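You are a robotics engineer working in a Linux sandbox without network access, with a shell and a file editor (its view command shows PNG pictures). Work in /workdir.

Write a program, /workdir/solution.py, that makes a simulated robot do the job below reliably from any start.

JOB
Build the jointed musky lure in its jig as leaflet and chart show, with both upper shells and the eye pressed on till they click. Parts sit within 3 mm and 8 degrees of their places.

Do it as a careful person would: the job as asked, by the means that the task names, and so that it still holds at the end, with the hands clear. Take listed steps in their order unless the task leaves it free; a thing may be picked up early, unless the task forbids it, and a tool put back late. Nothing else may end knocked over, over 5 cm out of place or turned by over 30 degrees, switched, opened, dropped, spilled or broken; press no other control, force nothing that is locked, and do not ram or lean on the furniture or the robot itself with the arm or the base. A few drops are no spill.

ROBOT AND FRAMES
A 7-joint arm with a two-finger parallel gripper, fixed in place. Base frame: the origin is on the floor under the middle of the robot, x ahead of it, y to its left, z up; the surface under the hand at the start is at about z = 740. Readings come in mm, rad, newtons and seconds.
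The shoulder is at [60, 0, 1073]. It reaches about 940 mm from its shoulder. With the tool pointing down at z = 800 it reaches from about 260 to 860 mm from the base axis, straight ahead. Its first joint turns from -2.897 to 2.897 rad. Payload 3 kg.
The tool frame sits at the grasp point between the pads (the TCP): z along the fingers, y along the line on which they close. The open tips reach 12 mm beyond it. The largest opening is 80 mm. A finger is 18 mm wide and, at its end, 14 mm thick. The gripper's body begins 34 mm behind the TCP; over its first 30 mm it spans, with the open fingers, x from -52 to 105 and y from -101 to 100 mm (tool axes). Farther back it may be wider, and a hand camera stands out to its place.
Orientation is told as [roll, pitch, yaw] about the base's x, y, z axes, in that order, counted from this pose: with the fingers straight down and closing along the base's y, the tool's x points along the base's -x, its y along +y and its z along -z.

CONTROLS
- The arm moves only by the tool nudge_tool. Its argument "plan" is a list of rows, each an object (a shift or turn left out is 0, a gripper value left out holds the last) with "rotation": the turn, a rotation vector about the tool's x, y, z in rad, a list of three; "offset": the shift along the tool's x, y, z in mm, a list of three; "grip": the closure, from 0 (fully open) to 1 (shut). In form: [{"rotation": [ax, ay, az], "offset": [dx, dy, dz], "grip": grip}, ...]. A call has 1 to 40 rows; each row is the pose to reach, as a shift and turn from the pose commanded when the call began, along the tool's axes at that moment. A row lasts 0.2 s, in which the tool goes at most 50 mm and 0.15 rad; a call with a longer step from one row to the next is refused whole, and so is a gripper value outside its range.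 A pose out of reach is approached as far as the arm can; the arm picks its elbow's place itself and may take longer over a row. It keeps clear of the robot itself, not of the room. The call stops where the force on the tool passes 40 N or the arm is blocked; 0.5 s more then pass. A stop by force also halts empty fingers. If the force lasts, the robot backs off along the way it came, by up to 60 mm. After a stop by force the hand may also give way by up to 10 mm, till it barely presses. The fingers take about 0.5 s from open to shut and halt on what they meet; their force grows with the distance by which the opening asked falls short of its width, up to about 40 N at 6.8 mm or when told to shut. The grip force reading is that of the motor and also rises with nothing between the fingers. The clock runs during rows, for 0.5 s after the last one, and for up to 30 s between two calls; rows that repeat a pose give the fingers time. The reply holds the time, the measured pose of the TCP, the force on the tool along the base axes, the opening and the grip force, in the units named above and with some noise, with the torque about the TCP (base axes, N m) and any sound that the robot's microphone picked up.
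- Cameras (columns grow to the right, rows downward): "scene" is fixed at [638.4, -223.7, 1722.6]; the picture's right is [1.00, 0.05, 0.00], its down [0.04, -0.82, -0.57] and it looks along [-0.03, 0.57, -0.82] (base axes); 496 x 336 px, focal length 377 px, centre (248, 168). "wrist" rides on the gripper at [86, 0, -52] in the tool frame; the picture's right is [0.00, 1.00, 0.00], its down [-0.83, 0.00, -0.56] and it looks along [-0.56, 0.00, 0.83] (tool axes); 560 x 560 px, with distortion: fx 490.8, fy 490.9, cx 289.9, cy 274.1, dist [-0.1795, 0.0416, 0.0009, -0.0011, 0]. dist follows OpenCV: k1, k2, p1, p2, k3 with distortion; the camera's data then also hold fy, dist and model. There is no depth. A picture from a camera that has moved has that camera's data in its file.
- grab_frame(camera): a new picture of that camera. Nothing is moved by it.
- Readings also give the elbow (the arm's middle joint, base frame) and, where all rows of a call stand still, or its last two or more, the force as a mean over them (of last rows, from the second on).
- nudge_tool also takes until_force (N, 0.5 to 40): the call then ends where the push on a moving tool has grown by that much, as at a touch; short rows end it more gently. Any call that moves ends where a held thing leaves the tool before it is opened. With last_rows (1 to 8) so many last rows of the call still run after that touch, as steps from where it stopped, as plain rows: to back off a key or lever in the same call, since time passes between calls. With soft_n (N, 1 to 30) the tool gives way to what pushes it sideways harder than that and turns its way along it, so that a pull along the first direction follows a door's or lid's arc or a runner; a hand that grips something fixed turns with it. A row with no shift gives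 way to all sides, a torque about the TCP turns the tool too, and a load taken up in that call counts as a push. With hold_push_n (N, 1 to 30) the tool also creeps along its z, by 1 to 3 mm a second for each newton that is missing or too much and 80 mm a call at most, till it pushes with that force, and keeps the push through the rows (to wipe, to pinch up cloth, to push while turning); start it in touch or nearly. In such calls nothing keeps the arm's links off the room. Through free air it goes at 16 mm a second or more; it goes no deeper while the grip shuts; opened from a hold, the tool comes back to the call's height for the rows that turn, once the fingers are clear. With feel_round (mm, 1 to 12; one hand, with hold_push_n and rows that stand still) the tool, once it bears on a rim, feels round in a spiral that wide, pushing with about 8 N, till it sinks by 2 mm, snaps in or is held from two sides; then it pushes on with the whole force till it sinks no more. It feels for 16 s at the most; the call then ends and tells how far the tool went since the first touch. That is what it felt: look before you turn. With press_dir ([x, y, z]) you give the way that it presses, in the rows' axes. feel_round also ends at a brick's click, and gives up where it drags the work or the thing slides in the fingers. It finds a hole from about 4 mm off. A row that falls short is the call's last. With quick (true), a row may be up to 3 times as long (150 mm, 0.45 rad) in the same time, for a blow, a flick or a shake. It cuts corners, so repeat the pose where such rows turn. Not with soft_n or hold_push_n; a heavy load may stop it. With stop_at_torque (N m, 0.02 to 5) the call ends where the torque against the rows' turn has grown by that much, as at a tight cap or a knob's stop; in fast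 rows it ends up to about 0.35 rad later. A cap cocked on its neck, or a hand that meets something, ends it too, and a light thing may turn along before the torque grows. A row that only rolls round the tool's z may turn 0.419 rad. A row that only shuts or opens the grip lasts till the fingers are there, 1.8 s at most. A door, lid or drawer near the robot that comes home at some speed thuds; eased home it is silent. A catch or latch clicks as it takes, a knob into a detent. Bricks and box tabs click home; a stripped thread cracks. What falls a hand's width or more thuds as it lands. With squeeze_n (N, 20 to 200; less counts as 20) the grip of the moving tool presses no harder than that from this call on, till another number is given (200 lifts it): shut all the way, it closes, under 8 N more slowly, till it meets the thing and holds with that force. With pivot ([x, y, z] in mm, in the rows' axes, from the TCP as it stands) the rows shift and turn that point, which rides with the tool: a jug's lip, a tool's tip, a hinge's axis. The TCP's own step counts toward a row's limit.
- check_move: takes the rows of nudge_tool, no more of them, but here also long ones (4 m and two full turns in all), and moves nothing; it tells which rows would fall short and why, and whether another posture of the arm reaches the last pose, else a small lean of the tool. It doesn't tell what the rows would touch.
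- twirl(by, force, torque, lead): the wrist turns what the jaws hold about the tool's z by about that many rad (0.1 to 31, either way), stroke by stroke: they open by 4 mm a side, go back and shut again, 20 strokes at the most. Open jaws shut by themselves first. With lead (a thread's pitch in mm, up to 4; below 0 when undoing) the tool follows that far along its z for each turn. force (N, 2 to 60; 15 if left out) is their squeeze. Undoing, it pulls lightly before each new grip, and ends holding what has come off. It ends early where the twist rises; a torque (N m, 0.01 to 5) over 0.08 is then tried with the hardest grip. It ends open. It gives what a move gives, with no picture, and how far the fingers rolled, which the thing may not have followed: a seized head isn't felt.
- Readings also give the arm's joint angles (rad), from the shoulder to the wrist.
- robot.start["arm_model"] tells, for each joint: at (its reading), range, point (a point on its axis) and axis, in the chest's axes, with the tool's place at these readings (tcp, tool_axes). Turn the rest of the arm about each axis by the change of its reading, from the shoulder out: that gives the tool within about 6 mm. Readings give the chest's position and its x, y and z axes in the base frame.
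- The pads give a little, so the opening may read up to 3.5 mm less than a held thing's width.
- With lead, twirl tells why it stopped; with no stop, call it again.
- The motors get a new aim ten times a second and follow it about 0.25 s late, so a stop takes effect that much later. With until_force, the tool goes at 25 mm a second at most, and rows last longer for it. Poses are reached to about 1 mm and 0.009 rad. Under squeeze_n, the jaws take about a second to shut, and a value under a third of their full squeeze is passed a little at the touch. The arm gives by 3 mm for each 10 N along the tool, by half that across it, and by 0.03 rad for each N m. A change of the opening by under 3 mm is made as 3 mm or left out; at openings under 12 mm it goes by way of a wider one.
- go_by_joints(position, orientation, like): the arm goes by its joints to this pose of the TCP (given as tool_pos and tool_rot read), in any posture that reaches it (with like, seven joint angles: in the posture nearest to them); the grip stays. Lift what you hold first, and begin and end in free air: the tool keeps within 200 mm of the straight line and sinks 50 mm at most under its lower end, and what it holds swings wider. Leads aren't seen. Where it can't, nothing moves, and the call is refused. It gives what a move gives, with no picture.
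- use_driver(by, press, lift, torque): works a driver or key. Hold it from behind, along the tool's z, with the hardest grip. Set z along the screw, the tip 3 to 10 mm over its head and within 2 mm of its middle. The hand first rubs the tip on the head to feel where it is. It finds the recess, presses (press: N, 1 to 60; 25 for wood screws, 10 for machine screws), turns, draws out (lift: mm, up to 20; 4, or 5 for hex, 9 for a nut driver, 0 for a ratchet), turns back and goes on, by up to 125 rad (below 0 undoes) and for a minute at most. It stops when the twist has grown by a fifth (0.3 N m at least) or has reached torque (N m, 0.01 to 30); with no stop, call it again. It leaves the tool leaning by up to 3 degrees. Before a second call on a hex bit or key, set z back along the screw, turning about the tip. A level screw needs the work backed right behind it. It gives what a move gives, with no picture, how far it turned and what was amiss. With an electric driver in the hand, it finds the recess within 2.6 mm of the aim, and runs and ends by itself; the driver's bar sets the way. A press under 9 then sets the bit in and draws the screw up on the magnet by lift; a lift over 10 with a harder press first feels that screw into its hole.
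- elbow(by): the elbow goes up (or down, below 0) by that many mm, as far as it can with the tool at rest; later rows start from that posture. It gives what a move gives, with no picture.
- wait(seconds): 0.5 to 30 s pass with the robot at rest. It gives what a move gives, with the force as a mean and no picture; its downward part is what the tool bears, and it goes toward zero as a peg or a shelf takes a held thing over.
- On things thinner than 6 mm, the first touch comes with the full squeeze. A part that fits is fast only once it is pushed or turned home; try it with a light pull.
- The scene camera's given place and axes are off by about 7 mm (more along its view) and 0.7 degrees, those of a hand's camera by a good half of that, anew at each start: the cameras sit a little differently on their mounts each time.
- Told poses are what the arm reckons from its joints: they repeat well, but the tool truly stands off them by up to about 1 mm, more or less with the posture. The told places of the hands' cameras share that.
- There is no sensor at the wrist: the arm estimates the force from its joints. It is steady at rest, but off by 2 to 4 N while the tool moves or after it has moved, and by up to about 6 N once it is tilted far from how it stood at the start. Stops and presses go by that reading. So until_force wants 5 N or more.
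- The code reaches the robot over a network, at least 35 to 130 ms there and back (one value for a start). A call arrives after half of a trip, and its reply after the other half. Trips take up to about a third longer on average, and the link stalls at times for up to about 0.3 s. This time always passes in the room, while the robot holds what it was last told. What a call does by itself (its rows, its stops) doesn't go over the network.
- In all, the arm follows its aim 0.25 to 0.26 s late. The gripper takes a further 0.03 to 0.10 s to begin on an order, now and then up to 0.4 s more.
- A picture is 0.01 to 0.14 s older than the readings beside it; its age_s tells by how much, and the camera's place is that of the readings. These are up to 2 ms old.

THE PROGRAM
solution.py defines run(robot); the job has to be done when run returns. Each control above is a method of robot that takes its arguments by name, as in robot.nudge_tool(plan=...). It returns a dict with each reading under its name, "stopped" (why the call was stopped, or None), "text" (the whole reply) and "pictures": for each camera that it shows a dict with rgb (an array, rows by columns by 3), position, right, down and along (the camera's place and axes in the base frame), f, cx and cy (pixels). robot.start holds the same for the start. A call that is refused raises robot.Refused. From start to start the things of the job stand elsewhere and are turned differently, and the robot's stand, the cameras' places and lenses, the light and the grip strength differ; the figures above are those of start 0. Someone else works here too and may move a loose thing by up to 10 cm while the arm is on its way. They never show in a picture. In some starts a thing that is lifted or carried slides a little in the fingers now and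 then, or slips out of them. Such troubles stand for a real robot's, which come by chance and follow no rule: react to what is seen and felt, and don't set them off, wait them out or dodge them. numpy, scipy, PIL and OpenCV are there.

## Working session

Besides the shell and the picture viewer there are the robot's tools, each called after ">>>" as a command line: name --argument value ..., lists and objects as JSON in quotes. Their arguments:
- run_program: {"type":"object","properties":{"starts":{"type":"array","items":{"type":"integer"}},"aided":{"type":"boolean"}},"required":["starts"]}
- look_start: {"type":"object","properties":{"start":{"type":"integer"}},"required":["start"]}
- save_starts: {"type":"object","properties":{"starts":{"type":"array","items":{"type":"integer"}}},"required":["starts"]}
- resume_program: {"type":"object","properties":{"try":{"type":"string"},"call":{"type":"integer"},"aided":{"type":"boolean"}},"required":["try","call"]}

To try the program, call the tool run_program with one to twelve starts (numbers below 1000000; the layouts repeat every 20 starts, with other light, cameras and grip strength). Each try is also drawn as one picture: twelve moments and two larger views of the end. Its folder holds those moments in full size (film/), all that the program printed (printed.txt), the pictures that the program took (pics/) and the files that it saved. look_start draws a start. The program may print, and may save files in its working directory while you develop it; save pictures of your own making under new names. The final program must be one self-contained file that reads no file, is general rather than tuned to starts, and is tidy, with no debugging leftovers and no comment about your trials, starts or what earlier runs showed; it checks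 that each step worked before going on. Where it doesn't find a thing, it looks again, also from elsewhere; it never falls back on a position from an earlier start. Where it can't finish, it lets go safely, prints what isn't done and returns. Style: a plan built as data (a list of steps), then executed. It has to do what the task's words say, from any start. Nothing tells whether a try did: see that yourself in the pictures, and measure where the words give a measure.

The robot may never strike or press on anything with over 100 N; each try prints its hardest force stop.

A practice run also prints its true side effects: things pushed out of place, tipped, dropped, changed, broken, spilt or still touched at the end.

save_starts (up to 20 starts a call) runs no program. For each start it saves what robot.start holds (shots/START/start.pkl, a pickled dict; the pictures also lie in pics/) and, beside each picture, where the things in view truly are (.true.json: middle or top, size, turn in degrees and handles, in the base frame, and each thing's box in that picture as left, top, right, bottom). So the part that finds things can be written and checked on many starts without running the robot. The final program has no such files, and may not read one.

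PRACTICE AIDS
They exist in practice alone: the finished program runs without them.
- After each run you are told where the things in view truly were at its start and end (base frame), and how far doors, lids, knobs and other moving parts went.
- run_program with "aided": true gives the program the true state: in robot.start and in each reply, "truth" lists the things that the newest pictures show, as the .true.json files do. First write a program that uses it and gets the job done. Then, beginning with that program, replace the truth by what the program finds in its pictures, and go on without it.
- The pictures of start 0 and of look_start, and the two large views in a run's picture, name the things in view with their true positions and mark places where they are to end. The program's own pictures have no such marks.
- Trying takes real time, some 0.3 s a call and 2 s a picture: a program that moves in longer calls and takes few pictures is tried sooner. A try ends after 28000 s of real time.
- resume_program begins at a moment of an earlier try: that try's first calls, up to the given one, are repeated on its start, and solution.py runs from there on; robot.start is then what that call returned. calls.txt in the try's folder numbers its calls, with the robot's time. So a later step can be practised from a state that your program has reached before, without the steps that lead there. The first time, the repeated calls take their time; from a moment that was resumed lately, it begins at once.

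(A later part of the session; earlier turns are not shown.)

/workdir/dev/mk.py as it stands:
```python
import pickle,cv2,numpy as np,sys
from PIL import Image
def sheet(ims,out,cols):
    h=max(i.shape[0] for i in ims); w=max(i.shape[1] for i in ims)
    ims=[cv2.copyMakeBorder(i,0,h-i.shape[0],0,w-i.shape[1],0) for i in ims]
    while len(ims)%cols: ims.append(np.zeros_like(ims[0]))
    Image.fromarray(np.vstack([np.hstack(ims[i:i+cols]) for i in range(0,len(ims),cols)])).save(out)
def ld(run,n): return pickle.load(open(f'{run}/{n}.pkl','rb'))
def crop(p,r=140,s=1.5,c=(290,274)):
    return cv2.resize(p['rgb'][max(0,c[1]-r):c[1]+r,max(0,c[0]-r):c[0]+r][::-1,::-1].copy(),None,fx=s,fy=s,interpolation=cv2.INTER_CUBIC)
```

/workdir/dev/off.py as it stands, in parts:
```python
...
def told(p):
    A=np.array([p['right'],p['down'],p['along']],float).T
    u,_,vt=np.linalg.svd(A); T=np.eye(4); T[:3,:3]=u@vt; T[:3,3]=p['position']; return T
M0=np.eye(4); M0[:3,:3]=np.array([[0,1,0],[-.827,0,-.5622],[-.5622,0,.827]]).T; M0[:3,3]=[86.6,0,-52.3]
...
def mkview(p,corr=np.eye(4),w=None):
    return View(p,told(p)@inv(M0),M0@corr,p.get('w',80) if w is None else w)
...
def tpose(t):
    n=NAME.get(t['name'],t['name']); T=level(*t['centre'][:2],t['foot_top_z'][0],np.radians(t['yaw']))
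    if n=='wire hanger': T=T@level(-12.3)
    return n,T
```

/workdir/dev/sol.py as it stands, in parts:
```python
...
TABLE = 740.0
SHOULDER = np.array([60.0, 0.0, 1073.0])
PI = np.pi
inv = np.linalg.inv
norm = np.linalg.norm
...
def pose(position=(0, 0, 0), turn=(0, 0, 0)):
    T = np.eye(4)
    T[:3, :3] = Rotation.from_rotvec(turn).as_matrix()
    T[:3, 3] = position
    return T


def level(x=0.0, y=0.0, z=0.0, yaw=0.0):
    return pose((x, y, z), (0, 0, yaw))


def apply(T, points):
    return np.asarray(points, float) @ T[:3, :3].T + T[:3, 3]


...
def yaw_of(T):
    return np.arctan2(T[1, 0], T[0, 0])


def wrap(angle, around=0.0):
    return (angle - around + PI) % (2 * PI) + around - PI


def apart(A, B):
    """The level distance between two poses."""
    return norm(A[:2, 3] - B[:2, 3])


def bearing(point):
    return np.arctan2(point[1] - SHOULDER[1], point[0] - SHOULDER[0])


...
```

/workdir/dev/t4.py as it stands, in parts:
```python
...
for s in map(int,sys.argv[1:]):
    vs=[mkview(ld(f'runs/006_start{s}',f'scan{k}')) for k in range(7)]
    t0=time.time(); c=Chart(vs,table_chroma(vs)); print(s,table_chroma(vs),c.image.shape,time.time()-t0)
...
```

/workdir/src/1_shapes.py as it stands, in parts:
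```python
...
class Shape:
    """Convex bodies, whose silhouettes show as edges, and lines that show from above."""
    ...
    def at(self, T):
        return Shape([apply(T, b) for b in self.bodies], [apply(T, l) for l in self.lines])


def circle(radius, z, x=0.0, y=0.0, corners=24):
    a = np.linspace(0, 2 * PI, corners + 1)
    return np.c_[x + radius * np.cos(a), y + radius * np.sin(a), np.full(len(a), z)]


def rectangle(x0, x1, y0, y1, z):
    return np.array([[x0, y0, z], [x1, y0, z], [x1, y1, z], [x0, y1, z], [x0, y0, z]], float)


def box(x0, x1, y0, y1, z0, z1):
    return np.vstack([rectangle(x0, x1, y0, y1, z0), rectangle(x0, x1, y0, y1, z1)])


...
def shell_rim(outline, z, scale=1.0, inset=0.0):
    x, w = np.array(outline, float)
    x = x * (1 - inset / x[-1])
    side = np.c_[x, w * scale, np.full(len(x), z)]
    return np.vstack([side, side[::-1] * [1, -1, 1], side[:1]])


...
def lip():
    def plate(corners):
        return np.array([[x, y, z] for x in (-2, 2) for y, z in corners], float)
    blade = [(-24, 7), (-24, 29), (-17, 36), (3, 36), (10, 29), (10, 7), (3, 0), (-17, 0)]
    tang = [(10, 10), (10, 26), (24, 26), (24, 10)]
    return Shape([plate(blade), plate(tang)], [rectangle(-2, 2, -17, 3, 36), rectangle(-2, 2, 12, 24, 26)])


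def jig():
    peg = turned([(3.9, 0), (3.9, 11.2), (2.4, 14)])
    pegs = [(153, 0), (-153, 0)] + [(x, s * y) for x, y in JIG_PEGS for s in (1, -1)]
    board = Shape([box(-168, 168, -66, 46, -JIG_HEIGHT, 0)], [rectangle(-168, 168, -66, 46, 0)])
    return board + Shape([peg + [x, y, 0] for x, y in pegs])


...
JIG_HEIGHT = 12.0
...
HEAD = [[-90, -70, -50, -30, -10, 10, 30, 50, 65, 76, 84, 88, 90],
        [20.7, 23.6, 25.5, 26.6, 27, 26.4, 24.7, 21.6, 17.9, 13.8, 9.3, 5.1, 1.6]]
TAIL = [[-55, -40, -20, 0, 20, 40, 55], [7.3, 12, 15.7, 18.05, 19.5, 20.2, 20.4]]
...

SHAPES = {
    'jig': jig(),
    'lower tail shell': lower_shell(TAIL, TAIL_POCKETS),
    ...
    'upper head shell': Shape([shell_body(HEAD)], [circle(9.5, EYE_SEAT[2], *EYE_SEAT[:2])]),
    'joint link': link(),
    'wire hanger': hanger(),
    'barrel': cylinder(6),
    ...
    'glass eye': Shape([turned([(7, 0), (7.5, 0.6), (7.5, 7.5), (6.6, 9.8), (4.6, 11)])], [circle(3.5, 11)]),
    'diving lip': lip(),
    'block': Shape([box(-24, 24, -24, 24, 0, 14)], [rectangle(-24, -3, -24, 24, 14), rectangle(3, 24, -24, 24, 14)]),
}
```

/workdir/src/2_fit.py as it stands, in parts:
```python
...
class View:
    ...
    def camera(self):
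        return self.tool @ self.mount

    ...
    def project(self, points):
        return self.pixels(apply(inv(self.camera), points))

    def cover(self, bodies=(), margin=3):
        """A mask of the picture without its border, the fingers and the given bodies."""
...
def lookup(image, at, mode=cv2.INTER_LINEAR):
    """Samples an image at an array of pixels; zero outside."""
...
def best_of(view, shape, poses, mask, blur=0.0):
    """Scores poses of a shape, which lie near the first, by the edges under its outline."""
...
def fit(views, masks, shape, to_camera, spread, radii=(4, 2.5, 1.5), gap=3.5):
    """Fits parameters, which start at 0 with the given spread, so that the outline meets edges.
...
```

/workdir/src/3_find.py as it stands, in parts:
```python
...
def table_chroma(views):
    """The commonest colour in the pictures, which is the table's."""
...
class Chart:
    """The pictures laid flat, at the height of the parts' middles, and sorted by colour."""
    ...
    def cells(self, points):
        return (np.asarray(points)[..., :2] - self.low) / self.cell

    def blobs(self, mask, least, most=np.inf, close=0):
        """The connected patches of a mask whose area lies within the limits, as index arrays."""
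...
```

View /workdir/dev/a.png

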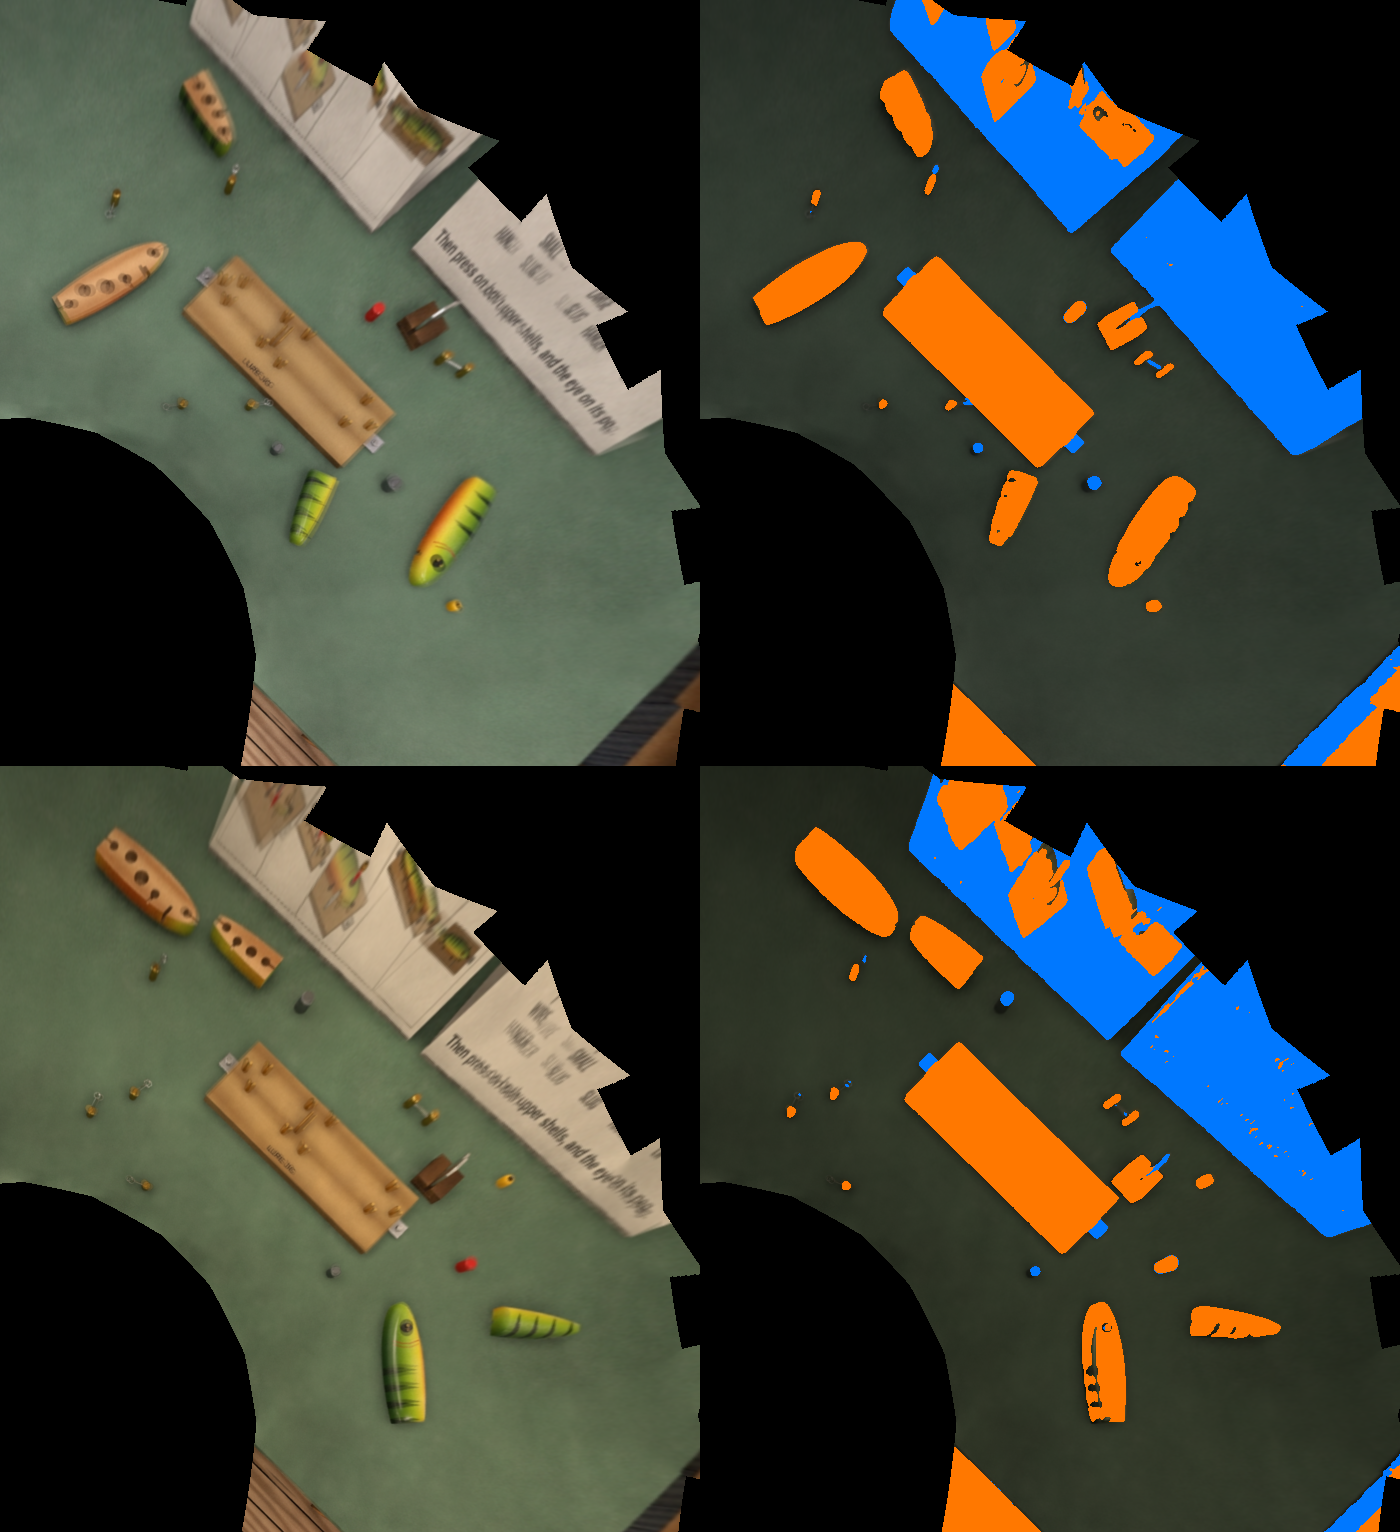

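```bash
cd /workdir; cat >> src/2_fit.py <<'EOF'
def track(views, shape, guess, shift=6.0, turn=0.1, hidden=(), rise=0.01):
    """Finds a level shape near a guessed pose; returns the pose and the fit's quality."""
    masks = [v.cover(hidden) for v in views]
    zoom = max(v.focal[0] / norm(v.camera[:3, 3] - guess[:3, 3]) for v in views)
    size = max(norm(p[:, :2], axis=1).max() for p in shape.bodies + shape.lines)
    T = guess
    while max(shift, turn * size) * zoom > 3:
        step = max(max(shift, turn * size) / 4, 2 / zoom)
        shifts, turns = (step * steps_within(span / step) for span in (shift, turn * size))
        poses = T @ levels(shifts, shifts, turns / size)
        scores = sum(best_of(v, shape, poses, m, round(step * zoom / 2.5)) for v, m in zip(views, masks))
        T = poses[np.argmax(scores)]
        shift, turn = 0.8 * step, min(turn, 0.8 * step / size)

    def moved(x):
        return T @ level(*x)

    x, quality, count = fit(views, masks, shape, lambda x, v: inv(v.camera) @ moved(x),
                            [2, 2, rise, 2 / size if turn else 1e-6])
    return moved(x), quality * min(1.0, count / 25)


def steps_within(limit):
    """0, 1, -1, 2, -2 ... up to the limit."""
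    return np.array(sorted(range(-int(round(limit)), int(round(limit)) + 1), key=abs), float)


def levels(xs, ys, yaws):
    x, y, yaw = (a.ravel() for a in np.meshgrid(xs, ys, yaws))
    poses = np.tile(np.eye(4), (len(x), 1, 1))
    poses[:, 0, 0] = poses[:, 1, 1] = np.cos(yaw)
    poses[:, 1, 0], poses[:, 0, 1] = np.sin(yaw), -np.sin(yaw)
    poses[:, 0, 3], poses[:, 1, 3] = x, y
    return poses


EOF
cat >> src/3_find.py <<'EOF'

    def around(self, blob, width=9.0):
        """The share of table in what was seen of a patch's surroundings."""
        pad = int(width / self.cell)
        top, left = max(blob[0].min() - pad, 0), max(blob[1].min() - pad, 0)
        window = np.s_[top:blob[0].max() + pad + 1, left:blob[1].max() + pad + 1]
        return self.table[window].sum() / max(self.seen[window].sum() - len(blob[0]), 1)

    def shade(self, things, views, margin):
        """The cells behind which these things stand in any of the views."""
        mask = np.zeros(self.seen.shape, np.uint8)
        for thing in things:
            for view in facing(views, thing.pose, 3) or views[:1]:
                eye = view.camera[:3, 3]
                for body in thing.shape.bodies:
                    ray = apply(thing.pose, body) - eye
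                    spots = eye + ray * (TABLE + 8 - eye[2]) / np.minimum(ray[:, 2:], -10)
                    cv2.fillConvexPoly(mask, cv2.convexHull(self.cells(spots).round().astype(np.int32)), 1)
        return cv2.dilate(mask, disc(margin / self.cell)) > 0

    def match(self, outline, free, symmetry, count):
        """The places where a footprint covers coloured cells and has table all round it."""
        cell = 3 * self.cell
        signed = np.where(free, self.warm * 1.0 - self.table, 0).astype(np.float32)
        signed = cv2.resize(signed, None, fx=1 / 3, fy=1 / 3, interpolation=cv2.INTER_AREA)
        half = int(norm(outline[:, :2], axis=1).max() / cell) + 5
        best, best_yaw = np.full(signed.shape, -9.0), np.zeros(signed.shape)
        for yaw in np.linspace(0, symmetry, int(symmetry * half / 2), endpoint=False):
            inside = np.zeros((2 * half + 1,) * 2, np.uint8)
            corners = (apply(level(yaw=yaw), outline)[:, :2] / cell + half) * 16
            cv2.fillConvexPoly(inside, cv2.convexHull(corners.astype(np.int32)), 1, shift=4)
            rim = cv2.dilate(inside, disc(3)) - cv2.dilate(inside, disc(1))
            inside = cv2.erode(inside, disc(1))
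            score = cv2.filter2D(signed, -1, inside / inside.sum() - rim / rim.sum(), borderType=cv2.BORDER_CONSTANT)
            best_yaw[score > best] = yaw
            best = np.maximum(best, score)
        for _ in range(count):
            row, column = np.unravel_index(best.argmax(), best.shape)
            if best[row, column] < 1.3:
                return
            yield level(*self.low + cell * np.array([column, row]) + self.cell, TABLE, best_yaw[row, column])
            cv2.circle(best, (int(column), int(row)), int(45 / cell), -9, -1)


def disc(radius):
    return cv2.getStructuringElement(cv2.MORPH_ELLIPSE, (2 * int(round(radius)) + 1,) * 2)


def facing(views, T, count):
    """Those views, nearest first, that have a place in the picture."""
    shown = [v for v in views if lookup(v.cover(margin=8), v.project([T[:3, 3] + [0, 0, 8]]), cv2.INTER_NEAREST)[0]]
    return sorted(shown, key=lambda v: norm(v.camera[:3, 3] - T[:3, 3]))[:count]


@dataclass(eq=False)
class Thing:
    name: str
    pose: np.ndarray
    quality: float = 1.0

    @property
    def shape(self):
        return SHAPES[self.name]

    def bodies(self):
        return [apply(self.pose, b) for b in self.shape.bodies]


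def best_fit(views, guesses, shift, turn, hidden=()):
    """The best of some (name, pose) guesses, as a Thing."""
    views = facing(views, guesses[0][1], 2) or views
    return max((Thing(name, *track(views, SHAPES[name], T, shift, turn, hidden)) for name, T in guesses),
               key=lambda thing: thing.quality)


def find_jig(chart, views):
    for T in chart.match(rectangle(-168, 168, -56, 56, 0), chart.seen, PI, 1):
        T = T @ level(yaw=PI) if np.cos(yaw_of(T) + PI / 2 - bearing(T[:3, 3])) < 0 else T
        return best_fit(views, [('jig', T @ level(0, 10, JIG_HEIGHT))], 8, 0.05)
    return None


def find_big(chart, views, fixed):
    """The loose shells, and the block with the lip in it."""
    found = []
    for end, outline in (('head', HEAD), ('tail', TAIL)):
        rim = shell_rim(outline, 0)
        for T in chart.match(rim, ~chart.shade(fixed + found, views, 3), 2 * PI, 2):
            middle = chart.cells(apply(T, levels(np.linspace(-35, 35, 15), [-8, 0, 8], [0])[:, :3, 3]))
            red, blue = lookup(chart.red, middle), lookup(chart.blue, middle)
            name = f"{'lower' if np.mean((red > 0.2) & (blue > -0.55)) > 0.5 else 'upper'} {end} shell"
            found.append(best_fit(views, [(name, T), (name, T @ level(yaw=PI))], 8, 0.12))
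    for T in chart.match(rectangle(-24, 24, -24, 24, 0), ~chart.shade(fixed + found, views, 3), PI / 2, 1):
        T = best_fit(views, [('block', T)], 8, 0.3).pose
        found.append(best_fit(views, [('block with lip', T @ level(yaw=k * PI / 2)) for k in range(4)], 2, 0.03))
    return found


def find_small(chart, views, big):
    """The standing slugs, rattle, eye and brass barrels."""
    free = ~chart.shade(big, views, 4)
    hidden = [b for thing in big for b in thing.bodies()]
    gray = cv2.morphologyEx((chart.gray & free).astype(np.uint8), cv2.MORPH_OPEN, disc(2))
    found = []
    for mask in (chart.warm & free, gray):
        for blob in chart.blobs(mask, 50, 1100):
            if chart.around(blob) < 0.55:
                continue
            red, blue = np.median(chart.red[blob]), np.median(chart.blue[blob])
            if mask is gray:
                names = ['small slug', 'large slug']
            else:
                names = ['rattle chamber'] if red + blue > 0.35 else ['barrel', 'glass eye']
            T = level(*chart.grid[blob].mean(0), TABLE)
            found.append(best_fit(views, [(name, T) for name in names], 10 if mask is gray else 5, 0))
    return found


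EOF
python - <<'EOF'
s=open('/workdir/src/1_shapes.py').read()
s=s.replace("""    'block': Shape([box(-24, 24, -24, 24, 0, 14)], [rectangle(-24, -3, -24, 24, 14), rectangle(3, 24, -24, 24, 14)]),
""","""    'block': Shape([box(-24, 24, -24, 24, 0, 14)], [rectangle(-24, 24, -24, 24, 14)]),
    'block with lip': SLOTTED_BLOCK + lip().at(LIP_IN_BLOCK),
""")
s=s.replace("""
SHAPES = {""","""SLOTTED_BLOCK = Shape([box(-24, 24, -24, 24, 0, 14)], [rectangle(-24, -3, -24, 24, 14), rectangle(3, 24, -24, 24, 14)])
LIP_IN_BLOCK = level(0, 4.5, 5)

SHAPES = {""")
s=s.replace("""    return board + Shape([peg + [x, y, 0] for x, y in pegs])""","""    tabs = [box(s * 168, s * 188, -20, 0, -JIG_HEIGHT, -JIG_HEIGHT + 2) for s in (1, -1)]
    return board + Shape([peg + [x, y, 0] for x, y in pegs] + tabs)""")
open('/workdir/src/1_shapes.py','w').write(s)
EOF
cat > dev/t5.py <<'EOF'
from off import *
for s in map(int,sys.argv[1:]):
    r=f'runs/006_start{s}'
    vs=[mkview(ld(r,f'scan{k}')) for k in range(7)]
    t0=time.time(); c=Chart(vs,table_chroma(vs)); j=find_jig(c,vs); t1=time.time(); big=find_big(c,vs,[j]); t2=time.time(); sm=find_small(c,vs,[j]+big)
    print(f'--- {s} jig q{j.quality:.2f} {np.degrees(yaw_of(j.pose)):.0f} times {t1-t0:.1f} {t2-t1:.1f} {time.time()-t2:.1f}')
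    T=[]
    for t in ld(r,'truth'):
        n,P=tpose(t)
        if n=='wire hanger': T.append(('barrel',P))
        elif n=='joint link': T+=[('barrel',P@level(d)) for d in(19,-19)]
        elif n=='block': T.append(('block with lip',P))
        elif n in SHAPES and n!='diving lip': T.append((n,P))
    used=set(); out=[]
    for th in big+sm:
        k=min(range(len(T)),key=lambda k:apart(T[k][1],th.pose)); d=apart(T[k][1],th.pose); dy=np.degrees(wrap(yaw_of(th.pose)-yaw_of(T[k][1]))) if th in big else 0
        bad=d>8 or T[k][0]!=th.name or abs(dy)>4
        if d<8: used.add(k)
        out.append(f"{th.name.replace(' shell','')[:7]} {th.quality:.2f}/{d:.0f}"+(f' !!({T[k][0]},{dy:.0f},{th.pose[:2,3].round()})' if bad else ''))
    print('; '.join(out)); print('MISSING',[(T[k][0],T[k][1][:2,3]) for k in range(len(T)) if k not in used]) if len(used)<len(T) else 0
EOF
python dev/t5.py 0 1 2 3 4 5 6 7 8 9
```

```text
--- 0 jig q0.28 -45 times 1.7 1.3 0.3
lower h 0.35/6; upper h 0.43/14 !!(upper head shell,-1,[883. 125.]); upper t 0.38/14 !!(upper tail shell,-0,[730. 208.]); lower t 0.55/12 !!(lower tail shell,-1,[276. 727.]); block w 0.63/15 !!(block with lip,-179,[713. 358.]); glass e 0.50/10 !!(glass eye,0,[683. 290.]); barrel 0.35/5; barrel 0.36/6; barrel 0.39/8; barrel 0.43/7; rattle  0.39/13 !!(rattle chamber,0,[560. 512.]); glass e 0.49/7 !!(barrel,0,[465. 581.]); barrel 0.66/15 !!(barrel,0,[421. 716.]); small s 0.39/6; large s 0.74/17 !!(large slug,0,[788. 338.]); small s 0.36/32 !!(barrel,0,[437. 697.])
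MISSING [('lower tail shell', array([282., 738.])), ('large slug', array([804., 342.])), ('rattle chamber', array([571., 518.])), ('upper head shell', array([897., 124.])), ('upper tail shell', array([744., 210.])), ('glass eye', array([693., 294.])), ('block with lip', array([727., 363.])), ('barrel', array([428.85, 728.2 ]))]
--- 1 jig q0.40 -45 times 1.5 1.3 0.4
lower h 0.62/2; upper h 0.55/1; lower t 0.82/6; upper t 0.87/6; block w 0.60/6; glass e 0.55/3; rattle  0.64/1; barrel 0.65/5; barrel 0.67/6; barrel 0.66/4; barrel 0.65/6; barrel 0.59/6; barrel 0.68/7; large s 0.58/4; small s 0.64/6; large s 0.36/18 !!(barrel,0,[315. 777.]); small s 0.25/336 !!(barrel,0,[  45. 1055.])
--- 2 jig q0.54 -45 times 1.4 1.3 0.4
lower h 0.41/5; upper h 0.44/5; upper t 0.54/6; lower t 0.57/5; block w 0.58/59 !!(barrel,149,[682. 509.]); glass e 0.65/6; barrel 0.53/5; glass e 0.33/4 !!(barrel,0,[323. 393.]); barrel 0.57/4; barrel 0.56/4; rattle  0.86/5; barrel 0.61/5; barrel 0.53/5; large s 0.52/4; small s 0.43/6; small s 0.50/66 !!(large slug,0,[610. 331.]); small s 0.53/139 !!(lower head shell,0,[357. 583.]); small s 0.39/13 !!(barrel,0,[401. 735.]); small s 0.35/403 !!(lower tail shell,0,[  46. 1068.])
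--- 3 jig q0.30 -45 times 1.3 1.3 0.4
lower h 0.44/7; upper h 0.35/22 !!(upper head shell,0,[808. 253.]); lower t 0.45/14 !!(lower tail shell,1,[228. 636.]); upper t 0.41/16 !!(upper tail shell,0,[709. 175.]); block w 0.43/19 !!(block with lip,1,[700. 421.]); rattle  0.09/433 !!(small slug,0,[ 720. -281.]); glass e 0.52/9 !!(glass eye,0,[496. 303.]); rattle  0.51/17 !!(rattle chamber,0,[615. 451.]); barrel 0.51/16 !!(barrel,0,[562. 490.]); glass e 0.53/10 !!(barrel,0,[319. 622.]); barrel 0.54/19 !!(barrel,0,[329. 729.]); glass e 0.55/14 !!(barrel,0,[285. 764.]); barrel 0.54/22 !!(barrel,0,[350. 790.]); barrel 0.55/17 !!(barrel,0,[300. 790.]); small s 0.21/423 !!(small slug,0,[ 740. -265.]); small s 0.38/11 !!(small slug,0,[596. 136.]); small s 0.38/4 !!(large slug,0,[421. 285.]); large s 0.26/457 !!(lower tail shell,0,[-226.  667.]); small s 0.21/402 !!(lower tail shell,0,[-171.  679.])
MISSING [('lower tail shell', array([230., 650.])), ('barrel', array([323.86, 631.23])), ('barrel', array([357.82, 810.12])), ('barrel', array([335.79, 746.56])), ('barrel', array([290.67, 776.92])), ('barrel', array([307.33, 811.08])), ('small slug', array([607., 137.])), ('upper head shell', array([829., 259.])), ('upper tail shell', array([725., 176.])), ('glass eye', array([504., 306.])), ('barrel', array([574.72, 498.93])), ('rattle chamber', array([629., 460.])), ('block with lip', array([717., 429.]))]
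--- 4 jig q0.44 -45 times 1.4 1.3 0.3
lower h 0.72/2; upper h 0.56/4; upper t 0.49/5; lower t 0.91/5; block w 0.59/77 !!(rattle chamber,-64,[714. 447.]); glass e 0.67/5; rattle  0.85/5; barrel 0.62/3; barrel 0.63/6; barrel 0.63/5; barrel 0.62/5; barrel 0.62/7; barrel 0.72/7; small s 0.30/451 !!(glass eye,0,[1094.  -59.]); small s 0.59/6; small s 0.44/114 !!(barrel,0,[400. 544.]); large s 0.69/5; large s 0.43/11 !!(barrel,0,[283. 785.])
--- 5 jig q0.66 -45 times 1.5 1.4 0.4
lower h 0.61/5; upper h 0.82/12 !!(upper head shell,0,[846. 278.]); lower t 0.73/10 !!(lower tail shell,-0,[236. 670.]); upper t 0.92/10 !!(upper tail shell,0,[510. 612.]); block w 0.77/10 !!(block with lip,1,[626. 472.]); barrel 0.26/331 !!(upper head shell,0,[1088.   57.]); rattle  0.83/7; barrel 0.84/7; glass e 0.68/12 !!(glass eye,0,[591. 575.]); barrel 0.86/7; barrel 0.90/10 !!(barrel,0,[129. 699.]); barrel 0.84/12 !!(barrel,0,[374. 728.]); barrel 0.89/12 !!(barrel,0,[ 81. 809.]); barrel 0.86/12 !!(barrel,0,[115. 832.]); large s 0.71/5; small s 0.72/6; small s 0.39/95 !!(lower tail shell,0,[326. 628.])
MISSING [('lower tail shell', array([237., 660.])), ('upper head shell', array([836., 272.])), ('upper tail shell', array([507., 602.])), ('glass eye', array([586., 565.])), ('block with lip', array([621., 464.])), ('barrel', array([372.98, 715.93])), ('barrel', array([131.7, 689.7])), ('barrel', array([ 85.3 , 797.32])), ('barrel', array([118.12, 820.2 ]))]
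--- 6 jig q0.29 -45 times 1.5 1.4 0.3
lower h 0.21/3; upper h 0.37/5; lower t 0.33/12 !!(lower tail shell,-2,[224. 657.]); upper t 0.56/15 !!(upper tail shell,-2,[787.  85.]); block w 0.47/9 !!(block with lip,-1,[662. 470.]); glass e 0.64/18 !!(glass eye,0,[855. 180.]); rattle  0.88/13 !!(rattle chamber,0,[742. 329.]); barrel 0.47/5; barrel 0.47/9 !!(barrel,0,[523. 609.]); glass e 0.56/12 !!(barrel,0,[542. 646.]); barrel 0.90/10 !!(barrel,0,[397. 676.]); barrel 0.57/10 !!(barrel,0,[296. 687.]); glass e 0.35/12 !!(barrel,0,[334. 810.]); large s 0.50/13 !!(large slug,0,[757. 286.]); small s 0.54/6
MISSING [('lower tail shell', array([226., 645.])), ('barrel', array([291.97, 678.44])), ('barrel', array([395.04, 665.58])), ('barrel', array([332.2, 797.7])), ('barrel', array([517.08, 602.22])), ('barrel', array([534.92, 635.78])), ('large slug', array([745., 281.])), ('rattle chamber', array([730., 323.])), ('upper tail shell', array([773.,  80.])), ('glass eye', array([838., 174.])), ('block with lip', array([654., 465.]))]
--- 7 jig q0.40 -45 times 1.6 1.3 0.3
lower h 0.48/15 !!(lower head shell,-0,[189. 686.]); upper h 0.65/11 !!(upper head shell,0,[486. 256.]); lower t 0.51/13 !!(lower tail shell,-1,[ 91. 651.]); upper t 0.52/15 !!(upper tail shell,-1,[748. 216.]); block w 0.59/18 !!(block with lip,0,[578. 554.]); rattle  0.72/13 !!(rattle chamber,0,[681. 317.]); glass e 0.77/15 !!(glass eye,0,[521. 576.]); barrel 0.50/15 !!(barrel,0,[452. 613.]); barrel 0.84/15 !!(barrel,0,[458. 651.]); barrel 0.69/16 !!(barrel,0,[347. 697.]); barrel 0.70/17 !!(barrel,0,[319. 717.]); barrel 0.71/17 !!(barrel,0,[217. 762.]); barrel 0.71/19 !!(barrel,0,[350. 780.]); small s 0.31/364 !!(upper tail shell,0,[1102.  108.]); small s 0.70/13 !!(small slug,0,[626. 344.]); large s 0.59/12 !!(large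 slug,0,[355. 439.]); small s 0.41/112 !!(barrel,0,[328. 604.])
MISSING [('lower head shell', array([186., 701.])), ('lower tail shell', array([ 88., 664.])), ('barrel', array([460.64, 665.82])), ('barrel', array([455.36, 628.18])), ('large slug', array([357., 450.])), ('small slug', array([633., 355.])), ('rattle chamber', array([689., 328.])), ('upper head shell', array([490., 266.])), ('upper tail shell', array([758., 227.])), ('glass eye', array([525., 591.])), ('barrel', array([347.61, 713.4 ])), ('block with lip', array([585., 570.])), ('barrel', array([350.98, 798.77])), ('barrel', array([319.23, 733.95])), ('barrel', array([214.23, 778.86]))]
--- 8 jig q0.64 -45 times 1.5 1.2 0.3
upper h 0.79/6; lower h 0.90/8; upper t 0.89/9 !!(upper tail shell,1,[850. 159.]); lower t 0.89/9 !!(lower tail shell,-0,[410. 718.]); block w 0.60/8; rattle  0.60/8; barrel 0.39/7; glass e 0.65/8 !!(glass eye,0,[810. 377.]); barrel 0.63/8 !!(barrel,0,[693. 469.]); barrel 0.36/6; barrel 0.60/8; barrel 0.49/6; barrel 0.56/7; small s 0.53/8 !!(small slug,0,[548. 241.]); small s 0.50/142 !!(barrel,0,[388. 554.]); large s 0.67/7
MISSING [('lower tail shell', array([417., 713.])), ('barrel', array([697.44, 462.56])), ('small slug', array([552., 234.])), ('upper tail shell', array([852., 151.])), ('glass eye', array([814., 370.]))]
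--- 9 jig q0.76 -45 times 1.4 1.4 0.3
upper h 0.68/2; lower h 0.74/5; lower t 0.61/4; upper t 0.76/5; block w 0.64/3; glass e 0.34/324 !!(upper tail shell,0,[1080.   53.]); glass e 0.84/4; barrel 0.61/3; barrel 0.61/3; rattle  0.61/3; barrel 0.69/4; barrel 0.74/5; barrel 0.69/5; barrel 0.61/6; small s 0.82/5; large s 0.70/4; small s 0.45/10 !!(barrel,0,[520. 637.]); small s 0.43/105 !!(barrel,0,[325. 624.])
```

```bash
cd /workdir; cat > dev/t6.py <<'EOF'
from off import *
R0=np.diag([-1.,1,-1])
def tp(d):
    T=np.eye(4); T[:3,:3]=Rotation.from_euler('xyz',d['tool_rot']).as_matrix()@R0; T[:3,3]=d['tool_pos']; return T
for s in range(0,20,3):
    d=pickle.load(open(f'shots/{s}/start.pkl','rb')); M=inv(tp(d))@told(d['pictures']['wrist'])
    print(s,d['tool_pos'],d['tool_rot'],M[:3,3],Rotation.from_matrix((inv(M0)@M)[:3,:3]).as_rotvec()*1000,np.round(d['joint angles'],2))
print(d['arm_model'].keys() if isinstance(d['arm_model'],dict) else d['arm_model'])
L=[];E=[]
for f in glob.glob('runs/009_start15/s*.pkl'):
    p=pickle.load(open(f,'rb')); M=inv(tp(p))@told(p); L.append(np.r_[M[:3,3],Rotation.from_matrix((inv(M0)@M)[:3,:3]).as_rotvec()*1000])
    T=told(p)@inv(M0); E.append(np.r_[T[:3,3]-p['tool_pos'],T[:3,3]-p['cmd'][0]])
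print(np.mean(L,0),np.std(L,0)); print(np.median(E,0),np.std(E,0))
EOF
python dev/t6.py
```

```text
0 [428.6, -21.6, 1077.8] [0.0, 0.0, 0.0] [ 87.1   0.6 -52.5] [1.3  0.59 0.02] [-0.04 -0.56 -0.02  2.6  -0.01  1.1  -0.05]
3 [537.6, 17.6, 1045.0] [0.0, 0.0, 0.002] [ 88.3    0.78 -51.1 ] [-0.28  1.55  0.06] [ 0.04 -0.18  0.    2.34  0.    0.98  0.04]
6 [409.0, 114.3, 1089.6] [0.0, 0.0, 0.002] [ 86.    -0.43 -52.3 ] [-1.08 -1.77  1.59] [ 0.3  -0.58  0.02  2.58  0.01  1.14  0.31]
9 [459.6, 40.6, 1045.6] [0.0, 0.0, 0.0] [ 87.2   0.5 -52.5] [ 0.3  -0.23 -2.11] [ 0.09 -0.42  0.01  2.57  0.01  0.99  0.1 ]
12 [445.7, 301.9, 1040.2] [0.002, -0.002, 0.003] [ 86.9    0.36 -51.97] [ 0.34 -0.55 -3.26] [ 0.66 -0.14  0.    2.31  0.    0.96  0.66]
15 [187.2, 417.9, 1026.0] [-0.002, 0.0, -0.002] [ 86.9   -0.18 -52.2 ] [-1.67  1.37 -0.46] [ 1.27 -0.28  0.    2.5   0.    0.92  1.28]
18 [363.5, 321.6, 1084.0] [0.0, 0.0, 0.0] [ 86.7  -0.7 -52.6] [-1.72 -1.57  1.01] [ 0.81 -0.33  0.    2.39  0.    1.08  0.82]
dict_keys(['at', 'range', 'point', 'axis', 'slides', 'tcp', 'tool_axes'])
[ 86.39   0.25 -52.23  -0.26  -0.34  -0.72] [0.51 0.35 0.23 1.31 0.87 0.89]
[-0.6   0.06 -0.07 -0.79 -0.1  -0.01] [0.22 0.19 0.27 0.48 0.63 1.24]
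```

```bash
cd /workdir; cat > dev/t7.py <<'EOF'
from off import *
R0=np.diag([-1.,1,-1])
def stretch(p,yaw,pitch):
    z=(Rotation.from_euler('xyz',[0,pitch,yaw]).as_matrix()@R0)[:,2]; d=p-(207+12)*z-SHOULDER; a=d@z
    return np.hypot(a,norm(d-a*z)-88)
for s in range(20):
    T={}
    for f in glob.glob(f'shots/{s}/pics/*.true.json'):
        j=json.load(open(f))
        for t in (j if isinstance(j,list) else j['things']): T[t['name'],tuple(t['centre'])]=t
    if s<10:
        for t in ld(f'runs/006_start{s}','truth'): T[t['name'],tuple(t['centre'])]=t
    lip=[tpose(t)[1] for t in T.values() if t['name']=='diving lip']; blk=[tpose(t)[1] for t in T.values() if t['name']=='slotted block']
    out=[]
    for t in T.values():
        n,P=tpose(t)
        if n not in SHAPES or n=='block': continue
        az=bearing(P[:3,3]); r=norm(P[:2,3]-SHOULDER[:2])
        if stretch(P[:3,3]+[0,0,8],0,0)<710: continue
        rel=np.degrees(wrap(yaw_of(P)-az))
        if 'shell' in n:
            res=[]
            for mis in (0,20,35,50):
                L=(60 if 'head' in n else 35) if mis else 25
                res.append(min(stretch(apply(P,[x,0,7]),yaw_of(P)+k+np.radians(m),np.radians(p)) for x in np.linspace(-L,L,5) for k in(0,PI) for m in(mis,-mis) for p in (-20,0,15,30,40)))
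            out.append(f'{n} r{r:.0f} rel{rel:.0f} {np.round(res)}')
        else: out.append(f'{n} r{r:.0f} p{min([p for p in range(0,50,5) if stretch(P[:3,3]+[0,0,8],az+PI,np.radians(p))<710]+[99])}')
    print(s,len(T),(inv(blk[0])@lip[0])[:2,3] if blk and lip else '','; '.join(out))
EOF
python dev/t7.py
```

```text
0 15 [0.11 4.47] large slug r819 p10; upper head shell r846 rel-154 [658. 623. 623. 627.]; wire hanger r816 p10
1 15 [-0.07  4.12] upper tail shell r810 rel76 [715. 676. 654. 640.]; wire hanger r824 p10
2 14  lower tail shell r875 rel49 [717. 689. 681. 679.]; wire hanger r798 p5; joint link r810 p10; diving lip r813 p10
3 15 [0.74 4.41] wire hanger r863 p25; wire hanger r796 p5; joint link r829 p15; upper head shell r811 rel-75 [712. 671. 649. 635.]
4 14  wire hanger r815 p10; wire hanger r825 p15; rattle chamber r795 p5; diving lip r801 p5
5 15 [-0.53  4.97] upper head shell r822 rel-50 [668. 627. 619. 616.]; wire hanger r798 p5; wire hanger r822 p10
6 15 [0.33 5.09] wire hanger r843 p20; glass eye r797 p5
7 15 [0.19 4.47] wire hanger r850 p20; wire hanger r794 p5
8 15 [-0.2   5.65] lower head shell r837 rel-118 [707. 664. 649. 641.]; lower tail shell r797 rel-104 [701. 662. 640. 627.]; upper tail shell r806 rel161 [616. 604. 606. 613.]; glass eye r840 p20
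9 15 [-0.15  5.1 ] wire hanger r806 p5; wire hanger r796 p5; small slug r794 p5
10 14  lower tail shell r821 rel177 [626. 619. 626. 642.]; diving lip r823 p10; upper head shell r823 rel126 [676. 634. 624. 620.]
11 15 [0.6  4.96] small slug r815 p10; upper head shell r793 rel-55 [649. 607. 597. 593.]; glass eye r831 p15
12 12 [0.02 5.39] small slug r830 p15
13 12  diving lip r807 p5
14 14  lower tail shell r851 rel-161 [659. 647. 649. 656.]; upper tail shell r797 rel-92 [716. 685. 659. 641.]
15 13  
16 13  wire hanger r822 p10; small slug r883 p40
17 15 [0.04 4.47] wire hanger r804 p5; wire hanger r808 p10; upper tail shell r885 rel110 [773. 734. 715. 704.]
18 11  
19 14  wire hanger r829 p15; wire hanger r835 p15; rattle chamber r795 p5; upper tail shell r801 rel101 [710. 673. 649. 634.]
```

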